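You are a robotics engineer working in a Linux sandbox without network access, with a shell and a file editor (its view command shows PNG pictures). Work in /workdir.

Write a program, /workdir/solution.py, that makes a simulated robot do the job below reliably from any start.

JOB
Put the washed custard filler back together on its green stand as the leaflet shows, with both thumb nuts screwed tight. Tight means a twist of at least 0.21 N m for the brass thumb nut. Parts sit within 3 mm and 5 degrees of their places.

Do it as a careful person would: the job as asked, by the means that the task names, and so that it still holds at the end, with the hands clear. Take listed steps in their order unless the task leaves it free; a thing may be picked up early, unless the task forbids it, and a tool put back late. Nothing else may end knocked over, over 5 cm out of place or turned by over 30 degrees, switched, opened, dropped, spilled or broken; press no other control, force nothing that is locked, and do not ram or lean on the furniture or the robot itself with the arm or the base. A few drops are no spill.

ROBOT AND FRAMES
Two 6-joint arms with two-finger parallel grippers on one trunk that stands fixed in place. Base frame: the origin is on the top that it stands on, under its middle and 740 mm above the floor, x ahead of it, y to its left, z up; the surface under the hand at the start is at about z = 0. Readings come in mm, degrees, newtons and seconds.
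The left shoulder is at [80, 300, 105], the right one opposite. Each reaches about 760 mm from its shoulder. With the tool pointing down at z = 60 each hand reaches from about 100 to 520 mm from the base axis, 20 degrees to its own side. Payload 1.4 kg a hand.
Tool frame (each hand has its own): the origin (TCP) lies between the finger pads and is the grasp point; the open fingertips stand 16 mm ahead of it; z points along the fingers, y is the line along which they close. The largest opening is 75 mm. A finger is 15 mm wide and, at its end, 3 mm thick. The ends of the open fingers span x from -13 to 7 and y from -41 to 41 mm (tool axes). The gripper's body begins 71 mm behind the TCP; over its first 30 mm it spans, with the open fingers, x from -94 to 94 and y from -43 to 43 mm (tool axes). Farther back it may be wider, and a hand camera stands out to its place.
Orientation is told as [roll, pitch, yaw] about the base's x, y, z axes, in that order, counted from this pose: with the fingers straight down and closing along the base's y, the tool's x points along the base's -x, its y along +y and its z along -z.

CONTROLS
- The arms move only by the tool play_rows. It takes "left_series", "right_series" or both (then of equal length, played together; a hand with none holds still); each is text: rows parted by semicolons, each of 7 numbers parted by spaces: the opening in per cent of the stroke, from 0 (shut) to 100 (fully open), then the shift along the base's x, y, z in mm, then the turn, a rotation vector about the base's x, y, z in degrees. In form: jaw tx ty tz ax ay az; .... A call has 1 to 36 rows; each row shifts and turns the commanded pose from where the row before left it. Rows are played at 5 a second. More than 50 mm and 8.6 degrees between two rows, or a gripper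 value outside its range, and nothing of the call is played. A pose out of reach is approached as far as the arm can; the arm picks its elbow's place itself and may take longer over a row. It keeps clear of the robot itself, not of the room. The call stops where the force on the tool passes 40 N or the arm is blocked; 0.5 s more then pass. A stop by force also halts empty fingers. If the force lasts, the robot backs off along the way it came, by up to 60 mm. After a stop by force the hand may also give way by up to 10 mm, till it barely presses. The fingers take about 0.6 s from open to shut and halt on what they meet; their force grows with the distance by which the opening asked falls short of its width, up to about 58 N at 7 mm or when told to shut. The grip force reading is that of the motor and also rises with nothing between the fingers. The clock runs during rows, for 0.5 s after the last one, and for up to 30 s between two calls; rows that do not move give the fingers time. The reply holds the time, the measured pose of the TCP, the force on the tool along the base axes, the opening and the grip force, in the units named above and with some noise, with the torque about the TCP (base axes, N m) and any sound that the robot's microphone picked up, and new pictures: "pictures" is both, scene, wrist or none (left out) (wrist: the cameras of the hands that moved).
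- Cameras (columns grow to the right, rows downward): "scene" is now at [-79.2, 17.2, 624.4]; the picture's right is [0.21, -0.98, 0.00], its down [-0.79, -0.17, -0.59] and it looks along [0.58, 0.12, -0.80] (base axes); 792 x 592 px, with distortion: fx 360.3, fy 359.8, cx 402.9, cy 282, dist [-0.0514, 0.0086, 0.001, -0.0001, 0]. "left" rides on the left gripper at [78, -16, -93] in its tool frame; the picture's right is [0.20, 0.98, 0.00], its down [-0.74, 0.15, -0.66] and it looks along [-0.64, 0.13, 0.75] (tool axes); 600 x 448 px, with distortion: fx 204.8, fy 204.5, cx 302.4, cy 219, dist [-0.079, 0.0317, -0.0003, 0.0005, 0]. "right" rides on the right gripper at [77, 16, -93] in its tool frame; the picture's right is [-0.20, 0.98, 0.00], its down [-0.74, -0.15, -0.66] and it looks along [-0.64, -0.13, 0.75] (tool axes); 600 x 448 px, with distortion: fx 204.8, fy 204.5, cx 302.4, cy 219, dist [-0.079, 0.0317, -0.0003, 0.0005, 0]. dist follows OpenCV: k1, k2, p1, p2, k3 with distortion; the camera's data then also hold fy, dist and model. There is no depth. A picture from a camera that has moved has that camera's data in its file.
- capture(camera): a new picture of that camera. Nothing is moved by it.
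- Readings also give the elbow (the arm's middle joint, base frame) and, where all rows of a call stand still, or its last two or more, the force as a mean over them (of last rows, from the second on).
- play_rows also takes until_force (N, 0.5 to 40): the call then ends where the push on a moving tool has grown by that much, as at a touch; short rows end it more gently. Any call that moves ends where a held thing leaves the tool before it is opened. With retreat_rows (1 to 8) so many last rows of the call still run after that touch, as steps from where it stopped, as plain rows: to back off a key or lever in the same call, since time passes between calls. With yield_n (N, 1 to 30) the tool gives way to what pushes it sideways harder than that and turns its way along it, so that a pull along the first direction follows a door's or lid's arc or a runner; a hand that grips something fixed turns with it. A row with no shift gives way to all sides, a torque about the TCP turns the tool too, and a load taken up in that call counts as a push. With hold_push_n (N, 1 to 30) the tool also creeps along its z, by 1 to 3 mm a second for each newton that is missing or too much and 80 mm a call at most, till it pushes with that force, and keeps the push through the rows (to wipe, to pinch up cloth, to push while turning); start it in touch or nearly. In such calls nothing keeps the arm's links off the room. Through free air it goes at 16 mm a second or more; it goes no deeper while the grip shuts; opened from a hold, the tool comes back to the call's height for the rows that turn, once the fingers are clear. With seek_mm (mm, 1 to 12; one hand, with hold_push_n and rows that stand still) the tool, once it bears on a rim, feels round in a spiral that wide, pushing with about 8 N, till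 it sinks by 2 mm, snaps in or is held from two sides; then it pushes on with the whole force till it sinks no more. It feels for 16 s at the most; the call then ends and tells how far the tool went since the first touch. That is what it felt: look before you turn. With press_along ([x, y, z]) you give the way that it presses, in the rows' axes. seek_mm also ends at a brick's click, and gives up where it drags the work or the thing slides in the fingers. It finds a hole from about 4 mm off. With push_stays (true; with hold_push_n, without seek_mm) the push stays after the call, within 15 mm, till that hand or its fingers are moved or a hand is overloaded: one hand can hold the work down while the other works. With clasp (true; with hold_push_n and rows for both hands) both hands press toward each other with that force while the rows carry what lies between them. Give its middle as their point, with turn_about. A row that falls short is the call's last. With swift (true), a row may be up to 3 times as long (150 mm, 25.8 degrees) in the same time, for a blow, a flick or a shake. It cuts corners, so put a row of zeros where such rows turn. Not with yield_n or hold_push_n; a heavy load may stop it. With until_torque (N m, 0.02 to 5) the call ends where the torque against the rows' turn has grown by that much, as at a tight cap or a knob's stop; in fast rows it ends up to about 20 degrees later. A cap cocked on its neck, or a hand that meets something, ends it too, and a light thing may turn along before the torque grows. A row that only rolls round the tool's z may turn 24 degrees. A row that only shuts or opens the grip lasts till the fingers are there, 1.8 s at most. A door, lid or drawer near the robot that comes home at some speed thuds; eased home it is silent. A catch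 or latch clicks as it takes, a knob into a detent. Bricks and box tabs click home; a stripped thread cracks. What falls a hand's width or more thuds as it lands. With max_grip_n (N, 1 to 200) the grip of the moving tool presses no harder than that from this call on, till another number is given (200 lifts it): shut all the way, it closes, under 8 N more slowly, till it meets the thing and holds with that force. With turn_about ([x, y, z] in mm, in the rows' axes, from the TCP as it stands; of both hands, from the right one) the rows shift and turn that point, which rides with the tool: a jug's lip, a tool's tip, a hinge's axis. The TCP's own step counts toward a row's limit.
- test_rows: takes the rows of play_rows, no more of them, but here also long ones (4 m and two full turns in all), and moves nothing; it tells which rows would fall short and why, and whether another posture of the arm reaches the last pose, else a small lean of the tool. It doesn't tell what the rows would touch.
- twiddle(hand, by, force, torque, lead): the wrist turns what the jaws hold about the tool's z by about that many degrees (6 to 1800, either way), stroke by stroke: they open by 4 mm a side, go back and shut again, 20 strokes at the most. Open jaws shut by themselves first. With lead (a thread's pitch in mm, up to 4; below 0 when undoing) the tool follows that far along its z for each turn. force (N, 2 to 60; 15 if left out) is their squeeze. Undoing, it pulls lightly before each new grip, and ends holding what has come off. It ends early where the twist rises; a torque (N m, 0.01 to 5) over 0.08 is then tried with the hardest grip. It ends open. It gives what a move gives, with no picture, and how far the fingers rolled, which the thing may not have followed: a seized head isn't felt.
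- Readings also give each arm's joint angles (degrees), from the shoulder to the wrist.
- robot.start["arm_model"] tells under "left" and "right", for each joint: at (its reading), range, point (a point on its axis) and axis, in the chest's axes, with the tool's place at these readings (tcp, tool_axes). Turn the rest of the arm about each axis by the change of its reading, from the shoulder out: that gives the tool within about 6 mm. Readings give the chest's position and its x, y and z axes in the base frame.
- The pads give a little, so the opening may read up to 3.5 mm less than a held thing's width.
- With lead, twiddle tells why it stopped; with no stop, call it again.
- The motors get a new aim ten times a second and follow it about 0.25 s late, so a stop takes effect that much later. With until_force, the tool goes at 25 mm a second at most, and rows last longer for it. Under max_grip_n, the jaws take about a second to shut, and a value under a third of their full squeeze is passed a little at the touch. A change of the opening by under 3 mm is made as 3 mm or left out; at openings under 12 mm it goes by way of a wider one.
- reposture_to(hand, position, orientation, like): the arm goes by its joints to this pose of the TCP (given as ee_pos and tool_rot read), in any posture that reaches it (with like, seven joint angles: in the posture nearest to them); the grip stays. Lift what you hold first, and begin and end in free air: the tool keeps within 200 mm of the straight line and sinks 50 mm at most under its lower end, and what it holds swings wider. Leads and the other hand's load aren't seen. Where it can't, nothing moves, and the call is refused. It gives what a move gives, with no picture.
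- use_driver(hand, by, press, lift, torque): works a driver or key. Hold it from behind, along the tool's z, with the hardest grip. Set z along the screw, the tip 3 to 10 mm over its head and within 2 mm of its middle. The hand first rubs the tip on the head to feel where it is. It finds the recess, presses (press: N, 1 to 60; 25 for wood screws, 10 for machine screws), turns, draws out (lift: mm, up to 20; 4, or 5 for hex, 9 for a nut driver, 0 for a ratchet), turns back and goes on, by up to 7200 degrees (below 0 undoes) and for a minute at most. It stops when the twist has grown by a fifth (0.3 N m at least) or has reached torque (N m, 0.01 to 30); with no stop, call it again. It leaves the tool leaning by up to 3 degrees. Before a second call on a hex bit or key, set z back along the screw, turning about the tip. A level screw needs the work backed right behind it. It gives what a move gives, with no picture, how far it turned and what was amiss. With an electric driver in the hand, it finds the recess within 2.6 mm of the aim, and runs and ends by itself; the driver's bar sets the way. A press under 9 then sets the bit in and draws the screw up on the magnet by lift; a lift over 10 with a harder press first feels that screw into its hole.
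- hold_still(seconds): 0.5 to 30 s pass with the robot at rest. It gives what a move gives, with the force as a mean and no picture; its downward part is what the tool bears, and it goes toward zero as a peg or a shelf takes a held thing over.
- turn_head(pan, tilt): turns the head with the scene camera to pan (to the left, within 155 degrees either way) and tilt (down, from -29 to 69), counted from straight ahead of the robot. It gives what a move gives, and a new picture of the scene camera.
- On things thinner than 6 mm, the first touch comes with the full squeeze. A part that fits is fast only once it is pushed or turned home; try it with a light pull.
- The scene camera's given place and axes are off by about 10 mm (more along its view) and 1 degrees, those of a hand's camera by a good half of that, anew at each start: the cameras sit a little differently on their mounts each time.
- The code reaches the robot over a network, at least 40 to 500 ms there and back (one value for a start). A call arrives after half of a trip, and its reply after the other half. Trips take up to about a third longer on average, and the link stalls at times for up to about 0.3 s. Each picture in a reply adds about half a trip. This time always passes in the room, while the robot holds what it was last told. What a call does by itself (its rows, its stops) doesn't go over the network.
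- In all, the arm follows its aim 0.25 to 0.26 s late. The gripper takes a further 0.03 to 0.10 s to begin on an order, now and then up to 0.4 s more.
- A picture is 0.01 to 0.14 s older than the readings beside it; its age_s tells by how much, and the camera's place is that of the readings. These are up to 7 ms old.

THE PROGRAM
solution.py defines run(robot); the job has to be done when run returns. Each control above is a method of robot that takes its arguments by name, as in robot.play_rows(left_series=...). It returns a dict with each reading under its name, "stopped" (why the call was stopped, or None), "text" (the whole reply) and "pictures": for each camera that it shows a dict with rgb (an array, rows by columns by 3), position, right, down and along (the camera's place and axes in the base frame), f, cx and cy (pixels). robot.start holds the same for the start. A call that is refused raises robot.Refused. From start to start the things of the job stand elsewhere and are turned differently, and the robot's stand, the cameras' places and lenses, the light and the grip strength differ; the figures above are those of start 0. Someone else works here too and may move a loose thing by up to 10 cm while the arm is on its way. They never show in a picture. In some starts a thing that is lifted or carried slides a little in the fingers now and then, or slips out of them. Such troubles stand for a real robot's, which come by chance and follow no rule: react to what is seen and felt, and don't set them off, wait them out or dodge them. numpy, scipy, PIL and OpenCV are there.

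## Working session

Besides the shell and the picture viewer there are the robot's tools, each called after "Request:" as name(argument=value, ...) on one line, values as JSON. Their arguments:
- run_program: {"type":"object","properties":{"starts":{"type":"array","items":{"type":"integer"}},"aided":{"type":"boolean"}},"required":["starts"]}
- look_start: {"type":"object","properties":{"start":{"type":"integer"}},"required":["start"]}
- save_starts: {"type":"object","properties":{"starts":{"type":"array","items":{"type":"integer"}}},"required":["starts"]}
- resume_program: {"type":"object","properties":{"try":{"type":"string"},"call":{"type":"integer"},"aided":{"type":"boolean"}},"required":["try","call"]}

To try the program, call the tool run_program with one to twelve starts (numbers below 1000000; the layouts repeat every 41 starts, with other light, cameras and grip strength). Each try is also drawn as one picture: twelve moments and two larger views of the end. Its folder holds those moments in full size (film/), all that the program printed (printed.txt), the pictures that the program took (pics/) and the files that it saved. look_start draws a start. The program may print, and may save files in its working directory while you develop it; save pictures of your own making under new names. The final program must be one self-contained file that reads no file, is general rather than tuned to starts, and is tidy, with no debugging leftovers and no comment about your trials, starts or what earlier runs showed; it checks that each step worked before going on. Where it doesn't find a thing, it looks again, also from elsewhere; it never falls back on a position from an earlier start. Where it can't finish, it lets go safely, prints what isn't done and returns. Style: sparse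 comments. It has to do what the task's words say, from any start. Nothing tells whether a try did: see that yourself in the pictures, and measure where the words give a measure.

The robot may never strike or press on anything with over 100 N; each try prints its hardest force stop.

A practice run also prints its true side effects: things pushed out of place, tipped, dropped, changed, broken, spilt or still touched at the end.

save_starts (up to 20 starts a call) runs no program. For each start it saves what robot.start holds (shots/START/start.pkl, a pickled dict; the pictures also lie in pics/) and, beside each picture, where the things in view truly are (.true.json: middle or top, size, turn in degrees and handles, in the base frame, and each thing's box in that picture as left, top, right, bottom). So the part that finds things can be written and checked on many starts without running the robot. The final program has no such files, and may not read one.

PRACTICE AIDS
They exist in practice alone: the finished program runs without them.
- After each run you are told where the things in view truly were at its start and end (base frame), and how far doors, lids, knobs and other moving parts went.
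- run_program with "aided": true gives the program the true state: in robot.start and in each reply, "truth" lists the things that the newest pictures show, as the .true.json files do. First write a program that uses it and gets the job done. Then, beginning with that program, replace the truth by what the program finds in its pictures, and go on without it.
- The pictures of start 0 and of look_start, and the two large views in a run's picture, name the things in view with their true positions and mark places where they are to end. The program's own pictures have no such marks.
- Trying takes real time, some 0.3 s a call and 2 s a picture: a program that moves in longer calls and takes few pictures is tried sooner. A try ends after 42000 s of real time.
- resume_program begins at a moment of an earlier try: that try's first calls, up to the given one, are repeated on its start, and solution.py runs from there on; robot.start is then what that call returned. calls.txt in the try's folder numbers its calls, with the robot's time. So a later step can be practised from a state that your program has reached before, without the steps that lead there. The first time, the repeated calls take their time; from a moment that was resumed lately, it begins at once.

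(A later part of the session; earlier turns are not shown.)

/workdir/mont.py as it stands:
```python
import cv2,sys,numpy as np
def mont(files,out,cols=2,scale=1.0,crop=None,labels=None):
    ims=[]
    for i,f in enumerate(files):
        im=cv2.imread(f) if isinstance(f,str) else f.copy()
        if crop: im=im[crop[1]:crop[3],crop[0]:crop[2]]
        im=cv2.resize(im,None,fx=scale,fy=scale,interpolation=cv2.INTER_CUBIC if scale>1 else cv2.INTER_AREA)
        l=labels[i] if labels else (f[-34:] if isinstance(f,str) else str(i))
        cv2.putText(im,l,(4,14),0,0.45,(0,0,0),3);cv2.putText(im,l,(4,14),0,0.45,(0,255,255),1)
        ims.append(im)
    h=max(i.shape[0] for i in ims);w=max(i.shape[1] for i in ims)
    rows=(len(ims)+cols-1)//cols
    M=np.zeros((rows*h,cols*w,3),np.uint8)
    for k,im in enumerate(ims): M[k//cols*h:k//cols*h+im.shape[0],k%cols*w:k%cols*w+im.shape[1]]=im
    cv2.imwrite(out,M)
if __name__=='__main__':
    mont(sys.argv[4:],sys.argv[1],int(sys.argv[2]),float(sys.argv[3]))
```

```bash
cd /workdir && cat src/p7_job.py src/p6_plan.py
```

```text
# ---------------------------------------------------------------- the job

class Lost(Trouble):
    pass


class Job:
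    def __init__(self, robot):
        self.robot, self.world = robot, World(robot)
        self.arms, self.calibration = self.world.arms, self.world.calibration

    def move(self, arm, path, **options):
        ran = arm.follow(path, **options)
        self.check_hold(arm)
        if not ran:
            raise Trouble(f'the {arm.name} arm was stopped: {arm.reply["stopped"]}')

    def check_hold(self, arm):
        if arm.held and abs(arm.opening - FITS[arm.held.kind][0]) > 7:
            raise Lost(f'the {arm.held.kind} is not in the fingers')

    def travel(self, arm, goal, margin=25., **options):
        if abs(goal - arm.angles()).max() > .3:
            self.move(arm, arm.swing(Planner(self.world, arm).route(goal, margin)), **options)

    def park(self, arm):
        if abs(arm.angles() - PARK).max() > 8:
            self.travel(arm, PARK)

    def take_turn(self, arm):
        self.park(self.arms[arm is self.arms[0]])

    def slide(self, arm, M, step=8., **options):
        self.move(arm, arm.straight(arm.tool(), M, step), **options)

    def overview(self, pan, tilt=53):
        reply = self.robot.turn_head(pan=pan, tilt=tilt)
        for arm in self.arms:
            arm.read(reply)
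        return self.world.scene_view(reply['pictures']['scene'])

    def scan(self, view):
        world = self.world
        for kind in world.missing():
            world.discover(view, kind)
            if kind == 'plate' and world.count('plate') and 'rails' not in world.fixtures:
                world.find_rails([view])

    def prepare(self):
        world = self.world
        for arm in self.arms:
            world.gauge_gripper(arm)
        view = world.scene_view(self.robot.start['pictures']['scene'])
        world.find_stand(view)
        world.find_leaflet(view)
        for arm in self.arms:
            self.move(arm, arm.swing([arm.angles(), arm.angles() - [0, 30, 0, 0, 0, 0], PARK]))
        view = self.overview(8)
        if not (world.has_stand and world.gauge(view) or world.find_stand(view)):
            raise Trouble('the stand is not to be seen')
        world.find_leaflet(view)
        self.scan(view)
        views = []
        points = apply(self.calibration.stand(), np.vstack([box((-55, 55), (-140, 0, 140), [8]), box([0], STUDS, (SHELF, STUD_TOP))]))
        for arm in self.arms:
            self.take_turn(arm)
            tried, good = [], 0
            while good < 5 and len(tried) < 9:
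                q = Planner(world, arm).vantage(points, tried, 50 if good < 2 else 30)
                tried.append(q)
                self.travel(arm, q, 45 if good < 2 else 25, picture=True)
                view = world.wrist_view(arm)
                if world.gauge(view):
                    good += 1
                    views.append(view)
        self.park(arm)
        world.parts, world.fixtures = [], {}
        view = self.overview(8)
        world.gauge(view)
        world.find_leaflet(view)
        self.scan(view)
        for view in views:
            world.review(view)
            self.scan(view)

    def look(self, arm):
        view = self.world.wrist_view(arm)
        if visible_edges(self.world.prepare(view, stand=False), STAND, self.calibration.stand())[2] > .25:
            self.world.gauge(view)
        return view

    def above(self, arm, M, height):
        """Joint angles that put the tool over M at a height, leaning outward as far as that takes."""
        outward = heading(M[:3, 3] - [60, 300 * arm.side, 0])
        planner = Planner(self.world, arm)
        for more, higher in product(range(0, 50, 5), (0, 25, 60)):
            N = nudge(M, np.r_[0, 0, height + higher - M[2, 3], about(2, outward) @ [0, -more, 0]])
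            q = arm.solve(N)
            if leeway(q) > 0 and planner.gap(q, arm.opening) > 12:
                return q
        raise Trouble('no room over the place')

    def pick(self, arm, part, plan):
        world, kind = self.world, part.kind
        self.take_turn(arm)
        arm.jaw = open_width(kind)
        grasp = plan()[1]
        self.travel(arm, self.above(arm, grasp, max(125, grasp[2, 3] + 45)), picture=True)
        view = self.look(arm)
        if not world.refine(view, part, 8):
            raise Lost(f'the {kind} is not where it was')
        world.review(view)
        _, grasp, place = plan()
        grip = inverse(grasp) @ part.pose
        self.travel(arm, arm.run_up(shifted(grasp, 35 * UP))[0], 12)
        arm.settle(shifted(grasp, 30 * UP), 1.5, tries=1, picture=True)
        before = part.pose
        if not world.refine(self.look(arm), part, 2):
            raise Lost(f'the {kind} is not where it was')
        grasp = part.pose @ inverse(before) @ grasp
        self.slide(arm, shifted(grasp, 6 * UP), 5, still=0)
        arm.settle(grasp, .9, tries=3)
        arm.play(still=6, jaws=[0] * 6, max_grip_n=FITS[kind][2])
        arm.held, arm.grip, part.arm = part, inverse(arm.tool()) @ part.pose, arm
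        arm.grip[1, 3] -= apply(arm.grip, [0, 0, FITS[kind][1] + 9])[1]
        arm.taken = arm.grip
        self.check_hold(arm)
        self.slide(arm, shifted(arm.tool(), 40 * UP), 6)
        return place

    def aimed(self, arm, seat, height, aside=(0, 0)):
        """The tool's pose that holds the part over its seat with its foot at a height."""
        return self.calibration.stand() @ shifted(seat, [*aside, height - seat[2, 3]]) @ inverse(arm.grip)

    def foot(self, arm):
        return inverse(self.calibration.stand()) @ arm.tool() @ arm.grip

    def inspect(self, arm):
        view = self.look(arm)
        if not self.world.weigh(view, arm):
            raise Lost(f'the {arm.held.kind} is not seen in the fingers')

    def enter(self, arm, seat, depth=7.):
        kind = arm.held.kind
        entry = FITS[kind][3]
        guides = [[0, y, 0] for y in {'gasket': STUDS, 'plate': STUDS, 'bar': STATIONS}.get(kind, [0])]
        self.travel(arm, arm.solve(self.aimed(arm, seat, entry + 16)), picture=True)
        self.inspect(arm)
        for attempt in range(8):
            for _ in range(2):
                arm.settle(self.aimed(arm, seat, entry + 4), .6, apply(arm.grip, guides))
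                self.inspect(arm)
                if length((apply(self.foot(arm), guides) - apply(seat, guides))[:, :2]).max() < .9:
                    break
            arm.play(arm.aims(arm.straight(arm.tool(), self.aimed(arm, seat, entry - depth), 1.5))[0], 1)
            if apply(self.foot(arm), guides)[:, 2].max() < entry - depth / 2:
                return
            self.slide(arm, self.aimed(arm, seat, entry + 8), 4)
        raise Trouble(f'the {kind} does not go in')

    def lower(self, arm, seat, push=4.):
        arm.play(arm.aims(arm.straight(arm.tool(), self.aimed(arm, seat, seat[2, 3] - push), 3))[0], 1)

    def release(self, arm):
        part, seat = arm.held, self.foot(arm)
        arm.relax()
        arm.set_jaw(open_width(part.kind, 12))
        part.seat, part.arm, arm.held = seat, None, None
        self.slide(arm, shifted(arm.tool(), 35 * UP), 6, picture=True)

    def install(self, kind, y=0):
        world = self.world
        entry, height = FITS[kind][3:]
        places = self.calibration.stand() @ settings(kind, pose([0, y, height]))
        rise = entry - height + 20
        options = [(plan_move(world, arm, part, places, rise)[0], k, j) for k, arm in enumerate(self.arms)
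                   for j, part in enumerate(world.parts) if part.kind == kind and part.seat is None]
        cost, k, j = min(options)
        if cost == np.inf:
            raise Trouble(f'no way to bring the {kind}')
        arm, part = self.arms[k], world.parts[j]
        place = self.pick(arm, part, lambda: plan_move(world, arm, part, places, rise))
        seat = pose([0, y, height], about(2, heading((inverse(self.calibration.stand()) @ place)[:3, 0])))
        if kind in STRIPS:
            seat = pose([0, y, height], about(2, 0 if seat[0, 0] > 0 else 180))
        self.enter(arm, seat)
        self.lower(arm, seat)
        self.release(arm)
        part.seat = seat
        self.look(arm)


# ---------------------------------------------------------------- planning

PARK = np.array([0., -55., 110., 65., 90., 0.])
# Kind: width in the fingers, how low the fingers reach on it, squeeze, height of its foot where it
# first meets its guides and where it sits.
FITS = {
    'gasket': (52, -3, 30, STUD_TOP, SHELF), 'nozzle': (32, 37.5, 25, 84, 48), 'valve': (18, 24.5, 25, 99, 77),
    'barrel': (43, 38, 22, 99, 84), 'plate': (52, -4, 200, STUD_TOP, 146), 'nut': (28, 3.5, 30, STUD_TOP, 152),
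    'piston': (16, 47, 40, 152, 118.6), 'bar': (28, 2.5, 40, 205.6, 188.1),
}
TILTS = (10, 17, 24, 31, 38, 45, 53)


def facing(yaw, tilt, roll=0):
    return about(2, yaw) @ about(1, -tilt) @ about(0, roll) @ FLIP


def tip_depth(R):
    """How far the finger ends reach below the pads' middle."""
    return -min((R @ ([x, 0, z] - PAD))[2] for z, xs, _ in FINGER[:3] for x in xs)


def holding(kind, yaw, tilt, along=0):
    """The tool's pose in a part's own frame."""
    R = facing(yaw, tilt)
    return pose([0, along, FITS[kind][1] + min(tip_depth(R), 11.5)] - R @ PAD, R)


class Planner:
    def __init__(self, world, arm, skip=()):
        self.world, self.arm = world, arm
        self.obstacles = world.obstacles(arm, skip)
        self.for_upper = Obstacles([(shape, inverse(M)) for shape, M in zip(self.obstacles.shapes, self.obstacles.local)
                                    if shape is not PEDESTAL])

    def gap(self, q, opening, enough=25., fingers_up=0., load=True):
        arm = self.arm
        tips, *rest, upper, fore, wrist = arm.bodies(q, opening)
        bodies = [(tips[0], shifted(tips[1], fingers_up * UP)), *rest, fore, wrist]
        if load and arm.held:
            bodies.append((arm.held.shape, tips[1] @ arm.grip))
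        least = self.for_upper.gap([upper], self.obstacles.gap(bodies, enough), False)
        return Obstacles([upper]).gap(bodies[:3] + bodies[5:], least, False)

    def passable(self, stops, margin, ends):
        arm = self.arm
        path = np.vstack([np.linspace(a, b, int(abs(b - a).max() / 2.5) + 2)[1:] for a, b in zip(stops, stops[1:])])
        tips = np.array([forward(arm.side, q)[:3, 3] for q in (stops[0], *path)])
        along = np.cumsum(length(np.diff(tips, axis=0)))
        need = np.minimum(margin, np.minimum(ends[0] + .2 * along, ends[1] + .2 * (along[-1] - along)) - 2)
        return all(self.gap(path[k], arm.jaw if arm.held is None else arm.opening, need[k] + 1) >= need[k]
                   for k in RNG.permutation(len(path)))

    def route(self, goal, margin=25.):
        arm = self.arm
        start = arm.angles()
        ends = [self.gap(q, arm.opening, margin) for q in (start, goal)]
        options = [[start, goal]]
        for k in range(150):
            raised = np.zeros((2, 6))
            raised[:, 1:4] = RNG.uniform([-45, -25, -10], [0, 30, 15], (2, 3)) * (k + 12) / 110
            raised[:, 4:] = RNG.normal(0, k / 8, (2, 2))
            between = np.array([RNG.uniform(0, .15), RNG.uniform(.85, 1)] if k % 3 else [RNG.uniform(.2, .8)])
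            vias = start + np.outer(between, goal - start) + raised[:len(between)]
            options.append([start, *vias.clip(Q_MIN, Q_MAX), goal])
        options.sort(key=lambda stops: length(np.diff(stops, axis=0) * [1, 1, 1, .6, .5, .3]).sum())
        for allowed in (margin, margin / 2):
            for stops in options:
                if self.passable(stops, allowed, ends):
                    return stops
        raise Trouble('no free way for the ' + arm.name + ' arm')

    def vantage(self, points, earlier=(), margin=35., distances=(150, 330)):
        """A posture from which the hand's camera sees most of the points, unlike the earlier ones."""
        arm, world = self.arm, self.world
        middle, mount = points.mean(0), world.calibration.mount(arm.side)
        outward = heading(middle - [60, 300 * arm.side, 0])
        tools = []
        for yaw, tilt, roll, x, y, far in RNG.uniform((-100, -25, -45, -.6, -.8, distances[0]),
                                                      (100, 45, 45, .6, -.2, distances[1]), (2500, 6)):
            R, ray = facing(outward + yaw, tilt, roll), np.array([x, y, 1])
            tools.append(pose(middle - R @ apply(mount, far * ray / length(ray)), R))
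        tools = np.array(tools)
        qs = arm.solve(tools)
        usable = (leeway(qs) > 3) & (tools[:, 2, 3] > 125)
        view, ranked = View(world.robot.start['pictures'][arm.name], pose()), []
        around = [body for body in world.bodies(stand=False) if body[0].high[2] > 100]
        for M, q in zip(tools[usable][:200], qs[usable]):
            view.pose, view.bodies = M @ mount, arm.hand(M, arm.opening)[:2] + around
            novelty = min([length((q - other) * [1.5, 1.5, 1.5, 1.5, 1, .6]) for other in earlier] + [90])
            ranked.append((view.shows(points).mean() + novelty / 200 - length(view.pose[:3, 3] - middle) / 800, tuple(q)))
        for _, q in sorted(ranked, reverse=True)[:60]:
            if self.gap(np.array(q), arm.opening, margin + 1) > margin:
                return np.array(q)
        return None

    def strain(self, tools, rise):
        """How awkward each tool pose is, with room to rise from it; inf where out of reach."""
        low, high = (self.arm.solve(tools + pose(z * UP) - pose()) for z in (-6, rise))
        room = np.minimum(leeway(low), leeway(high))
        cost = (12 - room).clip(0) + abs(low[..., 4] - 90) / 5 + abs(low[..., 5]) / 20
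        return np.where(room > 0, cost, np.inf)

    def crowding(self, M, opening, rise):
        """How tight it is round the hand on a vertical way up from M; inf where it would touch."""
        least = 16.
        for z in np.linspace(0, rise, int(rise / 25) + 2):
            least = self.gap(self.arm.solve(shifted(M, z * UP)), opening, least, 7., False)
            if least < 4:
                return np.inf
        return 90 * (1 / least - 1 / 16)

    def best(self, tools, opening, rise, extra=0.):
        """Cost and index of the best of these tool poses."""
        costs, found = self.strain(tools, rise) + extra, (np.inf, None)
        for k in np.argsort(costs):
            if costs[k] >= found[0] - 2:
                break
            cost = costs[k] + self.crowding(tools[k], opening, rise)
            if cost < found[0]:
                found = cost, k
        return found


def open_width(kind, margin=26):
    return min(75, FITS[kind][0] + margin)


def grasps(part):
    """Families of tool poses on a part, each with a cost; one family holds it the same way."""
    kind, M = part.kind, part.pose
    if kind in STRIPS:
        offsets = {'gasket': (0, 12, 30, 66), 'plate': (0,), 'bar': (0, 20, 38)}[kind]
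        families = [(tilt + along / 5, [M @ holding(kind, yaw, tilt, sign * along)])
                    for tilt, along, sign, yaw in product(TILTS, offsets, (-1, 1), (-90, 90)) if along or sign > 0]
    elif lean(M) < 20:
        families = [(tilt, [M @ holding(kind, yaw, tilt) for yaw in range(0, 360, 15)]) for tilt in TILTS]
    else:
        top = heading(M[2, :2])
        families = [(abs(tilt) + 20 * (tilt < 0), [M @ holding(kind, top + yaw + more, tilt) for yaw in (0, 180) for more in (-12, 0, 12)])
                    for tilt in range(-60, 71, 10)]
    for cost, tools in families:
        tools = np.array(tools)
        sunk = np.array([1.2 + tip_depth(T[:3, :3]) - apply(T, PAD)[2] for T in tools]).clip(0)
        tools[:, 2, 3] += sunk
        if sunk.min() < 5:
            yield cost, tools[sunk < 5]


def settings(kind, seat):
    """The poses in which a part sits equally well."""
    return np.array([seat @ pose(R=about(2, yaw)) for yaw in range(0, 360, 180 if kind in STRIPS else 15)])


def plan_move(world, arm, part, places, rise):
    """Cost, grasp and final part pose of the best way for one arm to bring the part to one of the places."""
    planner, kind, found = Planner(world, arm), part.kind, (np.inf, None, None)
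    placer = Planner(world, arm, [part])
    options = []
    for cost, tools in grasps(part):
        ends = places @ inverse(part.pose) @ tools[0]
        options.append((cost + planner.strain(tools, 45).min() + placer.strain(ends, rise).min(), cost, tools))
    for bound, cost, tools in sorted(options, key=lambda option: option[0]):
        if bound >= found[0] - 2:
            break
        pick, k = planner.best(tools, open_width(kind), 45)
        if k is not None:
            place, j = placer.best(places @ inverse(part.pose) @ tools[k], open_width(kind, 12), rise)
            if cost + pick + place < found[0]:
                found = cost + pick + place, tools[k], places[j]
    return found
```

Request:
resume_program(try="011_start0", call=50)

```text
start 0: the program ran to its end; ended at 241 s after 36 calls; force stops 0; side effects: filler nozzle0 is still touched; filler base is still touched; picture: runs/021_start0/film.png
truly, at the start (base frame, mm): custard filler stand middle [315.0, 50.0, 84.0], turned -90.0 degrees; white nozzle middle [408.0, 368.0, 26.0], turned 17.0 degrees; white nozzle middle [209.0, 99.0, 26.0], turned -172.0 degrees; white nozzle middle [131.0, 104.0, 26.0], turned -152.0 degrees; blue gasket middle [255.0, -260.0, 18.0], turned -90.0 degrees; red valve middle [245.0, 420.0, 42.0], turned -90.0 degrees; red valve middle [245.0, 350.0, 42.0], turned -90.0 degrees; red valve middle [245.0, 280.0, 42.0], turned -90.0 degrees; amber barrel middle [355.0, 473.0, 31.0], turned 30.0 degrees; amber barrel middle [208.0, 32.0, 31.0], turned 175.0 degrees; amber barrel middle [167.0, 487.0, 31.0], turned -76.0 degrees; clamp plate middle [345.0, -260.0, 19.0], turned -90.0 degrees; wooden push bar middle [460.0, -266.0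, 21.0], turned 52.0 degrees; black piston middle [490.0, -60.0, 44.0], turned -4.0 degrees; black piston middle [452.0, 250.0, 44.0], turned -57.0 degrees; black piston middle [461.0, 91.0, 44.0], turned 20.0 degrees
truly, at the end (base frame, mm): custard filler stand middle [315.0, 50.0, 84.0], turned -90.0 degrees; white nozzle middle [315.0, 126.0, 74.0], turned -2.0 degrees; white nozzle middle [209.0, 99.0, 26.0], turned -172.0 degrees; white nozzle middle [131.0, 104.0, 26.0], turned -152.0 degrees; blue gasket middle [315.0, 50.0, 82.0], turned -90.0 degrees; red valve middle [245.0, 350.0, 42.0], turned -90.0 degrees; red valve middle [245.0, 280.0, 42.0], turned -90.0 degrees; amber barrel middle [355.0, 473.0, 31.0], turned 30.0 degrees; amber barrel middle [208.0, 32.0, 31.0], turned 175.0 degrees; amber barrel middle [167.0, 487.0, 31.0], turned -76.0 degrees; clamp plate middle [345.0, -260.0, 19.0], turned -90.0 degrees; wooden push bar middle [460.0, -266.0, 22.0], turned 52.0 degrees; black piston middle [490.0, -60.0, 44.0], turned -4.0 degrees; black piston middle [452.0, 250.0, 44.0], turned -57.0 degrees; black piston middle [461.0, 91.0, 44.0], turned 20.0 degrees; brass thumb nut middle [181.0, -77.0, 9.0], turned 34.0 degrees
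1:-0.04/55 3:-0.03/54 5:-0.07/54 7:-0.02/54 9:-0.03/54 11:-0.06/53 13:-0.05/53 15:-0.04/53 17:0.01/53 19:-0.02/53 21:-0.04/53 23:-0.03/54 25:-0.03/54 27:-0.05/54 29:-0.01/54 31:-0.02/54 33:-0.02/54 35:-0.10/55 36:-0.27/55 36:-0.45/55 39:-0.57/55 39:-0.80/55 39:-0.96/56 45:-0.25/56 49:-0.03/56 51:-0.03/56 53:-0.04/56 55:-0.14/56 57:-0.13/56 58:-0.16/56
```

```bash
cd /workdir && cat src/p3_vision.py src/p5_world.py
```

```text
# ---------------------------------------------------------------- vision

# log red/green, log blue/green and log brightness against the table: middle, then half width.
COLOURS = {
    'green': ((-.47, -.15, -1.15), (.26, .17, .8)), 'blue': ((-.6, .58, -.7), (.35, .33, .8)),
    'red': ((1.15, -.25, -1.5), (.6, .35, 1.)), 'walnut': ((.43, -.42, -1.1), (.15, .2, .6)),
    'beech': ((.26, -.39, -.55), (.11, .15, .55)), 'brass': ((.38, -.85, -1.15), (.28, .4, .85)),
    'amber': ((.2, -.48, -.45), (.15, .38, .55)), 'steel': ((.05, -.11, -.55), (.07, .075, .45)),
    'black': ((0, 0, -2.3), (.25, .25, 1.05)),
}


def blur(image, sigma):
    return cv2.GaussianBlur(image, (0, 0), sigma)


def sample(image, u):
    u = u.astype(np.float32)
    return cv2.remap(image, u[..., 0], u[..., 1], cv2.INTER_LINEAR, borderMode=cv2.BORDER_REPLICATE)


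class View:
    """A picture, the camera's pose, and the bodies (shape, pose) that may hide things in it."""

    def __init__(self, picture, M, bodies=()):
        self.pose, self.bodies = M, list(bodies)
        self.focal = np.array([picture['f'], picture['fy']])
        self.middle = np.array([picture['cx'], picture['cy']])
        self.lens = np.array(picture['dist'], float)
        self.image = blur(np.asarray(picture['rgb'])[..., :3].astype(np.float32), .6)
        self.maps = {}

    def project(self, X):
        c = apply(inverse(self.pose), X)
        p = c[..., :2] / c[..., 2:].clip(1e-3)
        x, y = p[..., 0], p[..., 1]
        r = np.minimum(x * x + y * y, 5)
        k1, k2, p1, p2, k3 = self.lens
        g = 1 + r * (k1 + r * (k2 + r * k3))
        bent = x * g + 2 * p1 * x * y + p2 * (r + 2 * x * x), y * g + p1 * (r + 2 * y * y) + 2 * p2 * x * y
        return np.stack(bent, -1) * self.focal + self.middle

    def frames(self, X, border=5):
        u = self.project(X)
        return ((u > border) & (u < np.array(self.image.shape[1::-1]) - 1 - border)).all(-1)

    def shows(self, X):
        ok = self.frames(X)
        for shape, M in self.bodies:
            if ok.any():
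                local = inverse(M)
                ok[ok] = ~shape.hides(apply(local, X[ok]), apply(local, self.pose[:3, 3]), .6)
        return ok

    def normals(self, X, D):
        u = self.project(X)
        t = self.project(X + .05 * D) - u
        return u, t[:, ::-1] * [1, -1] / (length(t)[:, None] + 1e-9)

    def cached(self, key, make):
        if key not in self.maps:
            self.maps[key] = make()
        return self.maps[key]

    def tones(self):
        L = np.log(self.image + 6)
        some = L[::4, ::4].reshape(-1, 3)
        bright = some[(np.ptp(some, axis=1) < .25) & (some[:, 1] >= np.percentile(some[:, 1], 60))]
        L -= np.median(bright if len(bright) > 50 else some, 0)
        return np.dstack([L[..., 0] - L[..., 1], L[..., 2] - L[..., 1], L[..., 1]])

    def likeness(self, colour):
        tones = self.cached('tones', self.tones)
        if colour == 'white':
            small = np.uint8(self.image[::3, ::3, 1].clip(0, 255))
            around = cv2.resize(cv2.medianBlur(small, 25), tones.shape[1::-1])
            brighter = np.log((self.image[..., 1] + 6) / (around + 6.))
            return np.float32((brighter / .12).clip(0, 1) * (length(tones[..., :2]) < .1))
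        middle, width = np.float32(COLOURS[colour])
        return 1 / (1 + np.square((tones - middle) / width).sum(2) ** 3)

    def tint(self, colour, sigma):
        return self.cached((colour, sigma), lambda: blur(self.cached(colour, lambda: self.likeness(colour)), sigma))

    def directions(self):
        """Edge direction as a doubled angle, of length near 1 on a clear edge."""
        L = np.log(self.image + 25)
        gx, gy = cv2.Sobel(L, -1, 1, 0) / 8, cv2.Sobel(L, -1, 0, 1) / 8
        xx, yy, xy = (gx * gx).sum(2), (gy * gy).sum(2), (gx * gy).sum(2)
        return np.dstack([xx - yy, 2 * xy]) / (xx + yy + .02 ** 2)[..., None]

    def grain(self, sigma):
        return self.cached(sigma, lambda: blur(self.cached('directions', self.directions), sigma))

    def nearest_edges(self, u, n, reach):
        """Signed distance along n to the edge nearest each pixel u, and a weight for it."""
        t = np.arange(-reach - 1, reach + 1.01, .5)
        across = u[:, None] + t[:, None] * n[:, None]
        along = (n[:, ::-1] * [1, -1])[:, None]
        profile = sum(sample(self.image, across + k * along) for k in (-1, 0, 1)) / 3
        slope = length(profile[:, 2:] - profile[:, :-2])
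        a, b, c = slope[:, :-2], slope[:, 1:-1], slope[:, 2:]
        at = t[2:-2] + .25 * (a - c) / np.minimum(a - 2 * b + c, -1e-6)
        weight = ((b >= a) & (b > c)) * b * b / (b * b + 60)
        best = np.arange(len(u)), (weight * np.exp(-(t[2:-2] / reach) ** 2)).argmax(1)
        return np.where(weight[best] > 0, at[best], 0), weight[best]


def visible_edges(view, shape, M):
    curves = shape.outline(apply(inverse(M), view.pose[:3, 3]))
    X, D = apply(M, curves[:, :3]), curves[:, 3:] @ M[:3, :3].T
    seen = view.shows(X)
    return X[seen], D[seen], seen.mean() if len(seen) else 0.


def colour_probes(view, shape, M):
    """Points that should show the shape's colour, and points around them that should not."""
    eye, P = apply(inverse(M), view.pose[:3, 3]), shape.painted.probes
    inside = shape.painted.hides(2 * P - eye, eye)
    usable = view.shows(apply(M, P))
    if shape.painted is not shape:
        usable &= ~shape.hides(P + 25 * (eye - P) / length(eye - P)[:, None], eye)
    return apply(M, P[usable & inside]), apply(M, P[usable & ~inside])


def rate(view, shape, M, nudges=np.zeros((1, 6)), sigma=.5):
    """For each nudge of M: how well the edges match, how well the colour does, and the share in sight."""
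    turns = turn(nudges[:, 3:]).transpose(0, 2, 1)

    def pixels(X):
        return view.project((X - M[:3, 3]) @ turns + M[:3, 3] + nudges[:, None, :3])

    X, D, share = visible_edges(view, shape, M)
    edge, colour = np.zeros((2, len(nudges)))
    if len(X) < 6:
        return edge, colour, 0.
    skip = len(X) // 160 + 1 if len(nudges) > 1 else 1
    X, n = X[::skip], view.normals(X[::skip], D[::skip])[1]
    doubled = np.c_[n[:, 0] ** 2 - n[:, 1] ** 2, 2 * n[:, 0] * n[:, 1]]
    edge = (sample(view.grain(sigma), pixels(X)) * doubled).sum(2).mean(1)
    if shape.colour:
        for points, sign in zip(colour_probes(view, shape, M), (1, -.6)):
            if len(points):
                colour += sign * sample(view.tint(shape.colour, sigma), pixels(points)).mean(1)
    return edge, colour, share


def search(views, shape, M, cov, count=400, rounds=4):
    """The best matching pose near M, by narrowing rounds of random tries."""
    start, loose = M, np.linalg.inv(cov)
    scale = max(view.focal[0] / length(view.pose[:3, 3] - M[:3, 3]) for view in views)
    for _ in range(rounds):
        blurred = scale * (np.sqrt(np.trace(cov[:3, :3])) + np.radians(np.sqrt(cov[5, 5])) * shape.radius / 2) / 5
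        sigma = min((.5, 1, 2, 4), key=lambda s: abs(np.log(s / blurred)))
        nudges = RNG.multivariate_normal(np.zeros(6), cov, count)
        nudges[0] = 0
        away = nudges + offset(M, start)
        score, total = -.002 * (away @ loose * away).sum(1), 0.
        rated = [rate(view, shape, M, nudges, sigma) for view in views]
        total = sum(share for _, _, share in rated) + 1e-6
        score += sum((edge + .6 * colour) * share for edge, colour, share in rated) / total
        best = nudges[np.argsort(-score)[:max(6, count // 40)]]
        M, cov = nudge(M, (best[0] + best.mean(0)) / 2), np.cov(best.T) + cov / 12
    return M


def fit(views, shape, M, prior, cov, reaches=(4, 3, 2, 2)):
    """Refines M on the edges, given a prior pose; also returns what the pictures alone tell of it."""
    loose, known = np.linalg.inv(cov), np.zeros((6, 6))
    for reach in reaches:
        rows = [np.zeros((0, 8))]
        for view in views:
            X, D, _ = visible_edges(view, shape, M)
            if len(X):
                u, n = view.normals(X, D)
                slope = np.stack([((view.project(X + .01 * e) - u) * n).sum(1) for e in np.eye(3)], 1) / .01
                rows.append(np.c_[slope, np.radians(np.cross(X - M[:3, 3], slope)),
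                                  np.transpose(view.nearest_edges(u, n, reach))])
        rows = np.vstack(rows)
        J, miss, weight = rows[:, :6], rows[:, 6], rows[:, 7]
        d = np.zeros(6)
        for width in reach * np.array([1, .5, .3, .25, .25]):
            w = weight / (1 + ((miss - J @ d) / width) ** 2) / .8 ** 2
            known = J.T @ (J * w[:, None])
            d = np.linalg.solve(known + loose, J.T @ (w * miss) + loose @ offset(prior, M))
        M = nudge(M, d)
    return M, known


def quality(views, shape, M):
    """Edge match, colour match, and the greatest share in sight."""
    rated = np.array([[*np.ravel(r[:2]), r[2]] for r in (rate(view, shape, M) for view in views)])
    weight = rated[:, 2] ** 2 + 1e-9
    return (*(weight @ rated[:, :2] / weight.sum()), rated[:, 2].max())


def locate(views, shape, M, cov, **effort):
    return fit(views, shape, search(views, shape, M, cov, **effort), M, cov)[0]


def patches(view, colour, height, size, count):
    """Places (x, y, yaw) where an oblong of this colour and size may lie at this height."""
    cell = 2 if colour == 'white' else 4
    x, y = np.mgrid[-60:760:cell, -700:860:cell].astype(float)
    grid = np.dstack([x, y, 0 * x + height])
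    long = size[1] > 60
    yaws, heat = np.arange(0, 180, 6) if long else np.zeros(1), []
    if colour == 'white':
        tones = sample(view.cached('tones', view.tones), view.project(grid))
        bright, bore = (cv2.morphologyEx(tones[..., 2], kind, cv2.getStructuringElement(cv2.MORPH_ELLIPSE, (n, n)))
                        for kind, n in ((cv2.MORPH_TOPHAT, 23), (cv2.MORPH_BLACKHAT, 9)))
        pale = blur(np.float32((length(tones[..., :2]) < .12) & (tones[..., 2] > -1)), 4) ** 3
        heat = [(blur(bright.clip(0, .4), 4) + blur(bore.clip(0, .5), 1.5)) * pale * view.frames(grid)]
    else:
        top = np.float32(sample(view.tint(colour, 1), view.project(grid)) * view.frames(grid))
        n = int(np.hypot(*size) / 2 / cell) + 4
        square = np.dstack([*np.mgrid[-n:n + 1, -n:n + 1] * cell, np.zeros((2 * n + 1,) * 2)])
        for yaw in yaws:
            out = (abs(square @ about(2, yaw))[..., :2] - np.divide(size, 2)).max(2)
            core, rim = out <= 0, (out > 3) & (out < 15)
            heat.append(cv2.filter2D(top, -1, np.float32(core / core.sum() - .8 * rim / rim.sum())))
    best, heat = np.argmax(heat, 0), np.float32(np.max(heat, 0))
    peaks = (heat >= cv2.dilate(heat, np.ones((9, 9)))) & (heat > .1)
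    if not long:
        peaks[peaks] = view.shows(grid[peaks])
    order = np.argsort(-heat[peaks])[:count]
    return np.c_[x[peaks], y[peaks], yaws[best[peaks]]][order]


# ---------------------------------------------------------------- what is where

# Kind: how many, height of its foot, height and size of its coloured patch, least edge and colour match.
KINDS = {
    'gasket': (1, 16, 20, (52, 272), .6, .5), 'plate': (1, 16, 22, (52, 272), .52, .4),
    'rack': (1, 0, 40, (111, 200), .5, .5), 'bar': (1, 3, 15, (28, 200), .5, .35),
    'valve': (3, 24, 55, (18, 18), .33, .3), 'piston': (3, 0, 25, (44, 44), .48, .45),
    'barrel': (3, 0, 31, (48, 48), .5, .5), 'nut': (2, 0, 12, (28, 28), .7, .4),
    'nozzle': (3, 0, 51, (32, 32), .52, .35),
}
STRIPS = ('gasket', 'plate', 'bar')


class Part:
    def __init__(self, kind, M, match=0.):
        self.kind, self.shape, self.pose, self.match = kind, SHAPES[kind], M, match
        self.seat = self.arm = None
        self.seen_from = np.inf

    def middle(self):
        return apply(self.pose, self.shape.centre)


class Obstacles:
    def __init__(self, bodies):
        self.shapes = [shape for shape, _ in bodies]
        self.local = np.array([inverse(M) for _, M in bodies])
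        self.low, self.high = (np.array([getattr(s, end) for s in self.shapes]) for end in ('low', 'high'))

    def gap(self, bodies, enough=30., floor=True):
        """The least distance of the bodies from these obstacles and from the table."""
        least = enough
        for shape, M in bodies:
            if floor:
                least = min(least, apply(M, shape.corners)[:, 2].min())
            c = (self.local @ M @ np.r_[shape.centre, 1])[:, :3]
            for k in np.flatnonzero(length(c - c.clip(self.low, self.high)) - shape.radius < max(least, 0)):
                X = apply(self.local[k] @ M, shape.surface())
                X = X[((X > self.low[k] - max(least, 0)) & (X < self.high[k] + max(least, 0))).all(1)]
                if len(X):
                    least = min(least, self.shapes[k].gap(X).min())
        return least


class World:
    def __init__(self, robot):
        self.robot, self.calibration = robot, Calibration()
        self.arms = [Arm(robot, name, self.calibration) for name in SIDES]
        self.parts, self.fixtures = [], {}
        self.has_stand, self.bound = False, 470.

    def bodies(self, skip=(), stand=True):
        """Everything known but the arms' moving links."""
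        M = self.calibration.stand()
        for part in self.parts:
            if part.seat is not None:
                part.pose = M @ part.seat
            elif part.arm:
                part.pose = part.arm.tool() @ part.arm.grip
        return [*((PEDESTAL, self.calibration.base(side) @ pose([60, 300 * side, 0])) for side in SIDES.values()), *self.fixtures.values(),
                *[(STAND, M)] * (stand and self.has_stand), *((p.shape, p.pose) for p in self.parts if p not in skip)]

    def obstacles(self, arm, skip=()):
        other = self.arms[arm is self.arms[0]]
        return Obstacles([*self.bodies([arm.held, *skip]), *other.bodies(), (MAST, pose()), (WALL, pose([300, self.bound, 0]))])

    def keep_bound(self):
        """The arms stay within a hand's width of where things are known to stand."""
        self.bound = max([self.bound] + [part.middle()[1] + part.shape.radius / 2 + 52 for part in self.parts])

    def scene_view(self, picture):
        given = pose(picture['position'], Rotation.from_matrix(
            np.transpose([picture[axis] for axis in ('right', 'down', 'along')])).as_matrix())
        view = View(picture, given)
        view.eye = lambda x: given @ nudge(pose(), x[Calibration.SCENE])
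        view.own, view.blurred = [body for arm in self.arms for body in arm.bodies()], True
        return view

    def wrist_view(self, arm):
        view = View(arm.picture(), pose())
        view.eye, view.blurred = arm.eye(), False
        view.pose = view.eye(self.calibration.x)
        view.mounted = [shape for shape, _ in arm.hand(pose(), arm.opening)[:2]]
        view.side, view.own = arm.side, self.arms[arm is self.arms[0]].bodies()
        return view

    def prepare(self, view, skip=(), stand=True):
        view.pose = view.eye(self.calibration.x)
        view.bodies = view.own + self.bodies(skip, stand)
        if not view.blurred:
            tool = view.pose @ inverse(self.calibration.mount(view.side))
            view.bodies += [(shape, tool) for shape in view.mounted]
        return view

    def gauge_gripper(self, arm):
        known = self.calibration
        return known.measure(View(arm.picture(), pose()), gripper_edges(arm.side, arm.opening),
                             lambda x: known.mount(arm.side, x), lambda x: pose())

    def gauge(self, view):
        known = self.calibration
        return known.measure(self.prepare(view, stand=False), STAND, view.eye, known.stand, .4)

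    def find_stand(self, view):
        self.prepare(view, stand=False)
        for x, y, yaw in patches(view, 'green', 8, (70, 280), 3):
            M = locate([view], STAND, pose([x, y, 0], about(2, yaw)), spread(15, 20, 6, .5, .5, 4), count=800)
            if min(quality([view], STAND, M)[:2]) > .45:
                known = self.calibration
                known.origin, known.x[known.STAND] = pose([*M[:2, 3], 0], about(2, heading(M[:3, 0]))), 0
                known.loosen(30, 6)
                self.has_stand = True
                return self.gauge(view)
        return False

    def find_leaflet(self, view):
        shape, found = SHAPES['leaflet'], []
        self.fixtures.pop('leaflet', None)
        self.prepare(view)
        for x, y in product(range(450, 700, 50), range(-300, 400, 60)):
            M = search([view], shape, pose([x, y, 0]), spread(20, 25, 1, .3, .3, 2), 150, 3)
            edge, _, share = quality([view], shape, M)
            found.append((edge * min(share, .7), len(found), M))
        score, _, M = max(found)
        if score > .25:
            self.fixtures['leaflet'] = shape, locate([view], shape, M, spread(5, 5, 1, .3, .3, 1))
        return score > .25

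    def find_rails(self, views):
        plate = next(part for part in self.parts if part.kind == 'plate')
        for view in views:
            self.prepare(view)
        starts = [pose([*plate.pose[:2, 3], 0], plate.pose[:3, :3] @ about(2, yaw)) for yaw in (0, 180)]
        found = [locate(views, SHAPES['rails'], M, spread(15, 15, .5, .2, .2, 2)) for M in starts]
        M = max(found, key=lambda M: sum(quality(views, SHAPES['rails'], M)[:2]))
        if quality(views, SHAPES['rails'], M)[0] > .4:
            self.fixtures['rails'] = SHAPES['rails'], M

    def count(self, kind):
        return sum(part.kind == kind for part in self.parts)

    def missing(self):
        return [kind for kind, (count, *_) in KINDS.items() if self.count(kind) < count]

    def match(self, views, kind, M):
        """How well a part of this kind at M fits the pictures; below 1 it is not there."""
        edge, colour, share = quality(views, SHAPES[kind], M)
        return min(edge / KINDS[kind][4], (edge / KINDS[kind][4] + colour / KINDS[kind][5]) / 2,
                   1.3 * colour / KINDS[kind][5]) * min(1, share / .45)

    def discover(self, view, kind):
        count, foot, height, size = KINDS[kind][:4]
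        shape, found = SHAPES[kind], []
        self.prepare(view)
        long = size[1] > 60
        for x, y, yaw in patches(view, shape.colour, height, size, 4 if long else 24):
            if MAST.gap(np.array([[x, y, 0]]))[0] < 15:
                continue
            cov = spread(12, 20, 6, 3 if kind == 'bar' else .5, .5, 4) if long else spread(10, 10, .7, .4, .4, .1)
            M = locate([view], shape, pose([x, y, foot], about(2, yaw)), cov, count=400 if long else 120, rounds=3 + long)
            found.append(Part(kind, M, self.match([view], kind, M)))
        for part in sorted(found, key=lambda p: -p.match):
            known = [(p.shape, p.pose) for p in self.parts if (p.kind, kind) != ('rack', 'valve')]
            known += self.bodies(self.parts)
            known = Obstacles(known)
            alone = known.gap([(shape, part.pose)], 0, False) > -10 and known.gap([(DOT, pose(part.middle()))], 1, False) > 0
            if part.match > 1 and self.count(kind) < count and alone:
                self.parts.append(part)
                self.keep_bound()

    def refine(self, view, part, sigma):
        """Looks for a loose part near where it was seen; tells whether it is there."""
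        self.prepare(view, [p for p in self.parts if p is part or (p.kind, part.kind) == ('valve', 'rack')])
        if part.kind in STRIPS or lean(part.pose) > 20:
            cov = spread(sigma, sigma, 3, 2, 2, max(sigma / 2, 2))
        else:
            cov = spread(sigma, sigma, 1.5, .4, .4, 2 if part.kind == 'rack' else .1)
        M = locate([view], part.shape, part.pose, cov, count=int(40 * sigma) + 100)
        match = self.match([view], part.kind, M)
        if match > .9:
            part.pose, part.match = M, match
        return match > .9

    def review(self, view, reach=330):
        """Improves the loose parts that a hand's picture shows well."""
        for part in self.parts:
            distance = length(part.middle() - view.pose[:3, 3])
            if part.seat is None and part.arm is None and distance < min(reach, part.seen_from + 30):
                if visible_edges(self.prepare(view, [part]), part.shape, part.pose)[2] > .6:
                    if self.refine(view, part, 6):
                        part.seen_from = distance

    def weigh(self, view, arm):
        """Measures how the held part sits in the fingers; tells whether it was seen there."""
        part, tool = arm.held, view.pose @ inverse(self.calibration.mount(arm.side))
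        self.prepare(view, [part])
        expected = tool @ arm.taken
        lever = np.eye(6)
        lever[:3, 3:] = np.radians(np.cross(np.eye(3), expected[:3, 3] - apply(tool, PAD)).T)
        lever = lever @ np.kron(np.eye(2), tool[:3, :3])
        snug, slid = (lever @ spread(*s) @ lever.T for s in ((1.2, .4, 1, 1, 2.5, 1), (5, .6, 5, 1.5, 10, 1.5)))
        M = fit([view], part.shape, tool @ arm.grip, expected, snug, (3, 2, 2))[0]
        N = locate([view], part.shape, tool @ arm.grip, slid, count=600, rounds=5)
        near, far = (quality([view], part.shape, option)[0] for option in (M, N))
        if far > near + .06:
            M, near = N, far
            arm.taken = inverse(tool) @ N
        if near > .3:
            arm.grip = inverse(tool) @ M
        return near > .3
```

```bash
cd /workdir && cat dbg.py | head -40; cat runs/021_start0/calls.txt | tail -5; ls runs/021_start0
```

```text
import pickle,cv2,numpy as np
import lib
from lib import *
from mont import mont
np.set_printoptions(precision=2,suppress=True,linewidth=200)
def given(p): return pose(p['position'],Rotation.from_matrix(np.array([p['right'],p['down'],p['along']]).T).as_matrix())
def draw(view,items,scale=2,im=None,col=(0,255,255)):
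    if im is None: im=cv2.resize(np.uint8(view.image[...,::-1].clip(0,255)),None,fx=scale,fy=scale,interpolation=cv2.INTER_CUBIC)
    for shape,M,*c in items:
        X=visible_edges(view,shape,M)[0] if len(shape.edges) else apply(M,shape.surface())
        for u in (view.project(X)+.5)*scale-.5:
            if 0<=u[0]<im.shape[1]-1 and 0<=u[1]<im.shape[0]-1: im[int(round(u[1])),int(round(u[0]))]=c[0] if c else col
    return im
def armbodies(d,h):
    s=SIDES[h];L=links(s,np.delete(d[h+'_joint angles'],2))
    return list(zip(LINKS,L))+[(fingers(75),L[3]),(palm(s),L[3]),(camera(s),L[3]),(PEDESTAL,pose([60,300*s,0]))]
82 236.8 s play_rows
83 237.7 s play_rows
84 238.7 s play_rows
85 239.7 s play_rows
86 241.3 s play_rows
calls.txt
film
film.png
pics
printed.txt
solution.py
```

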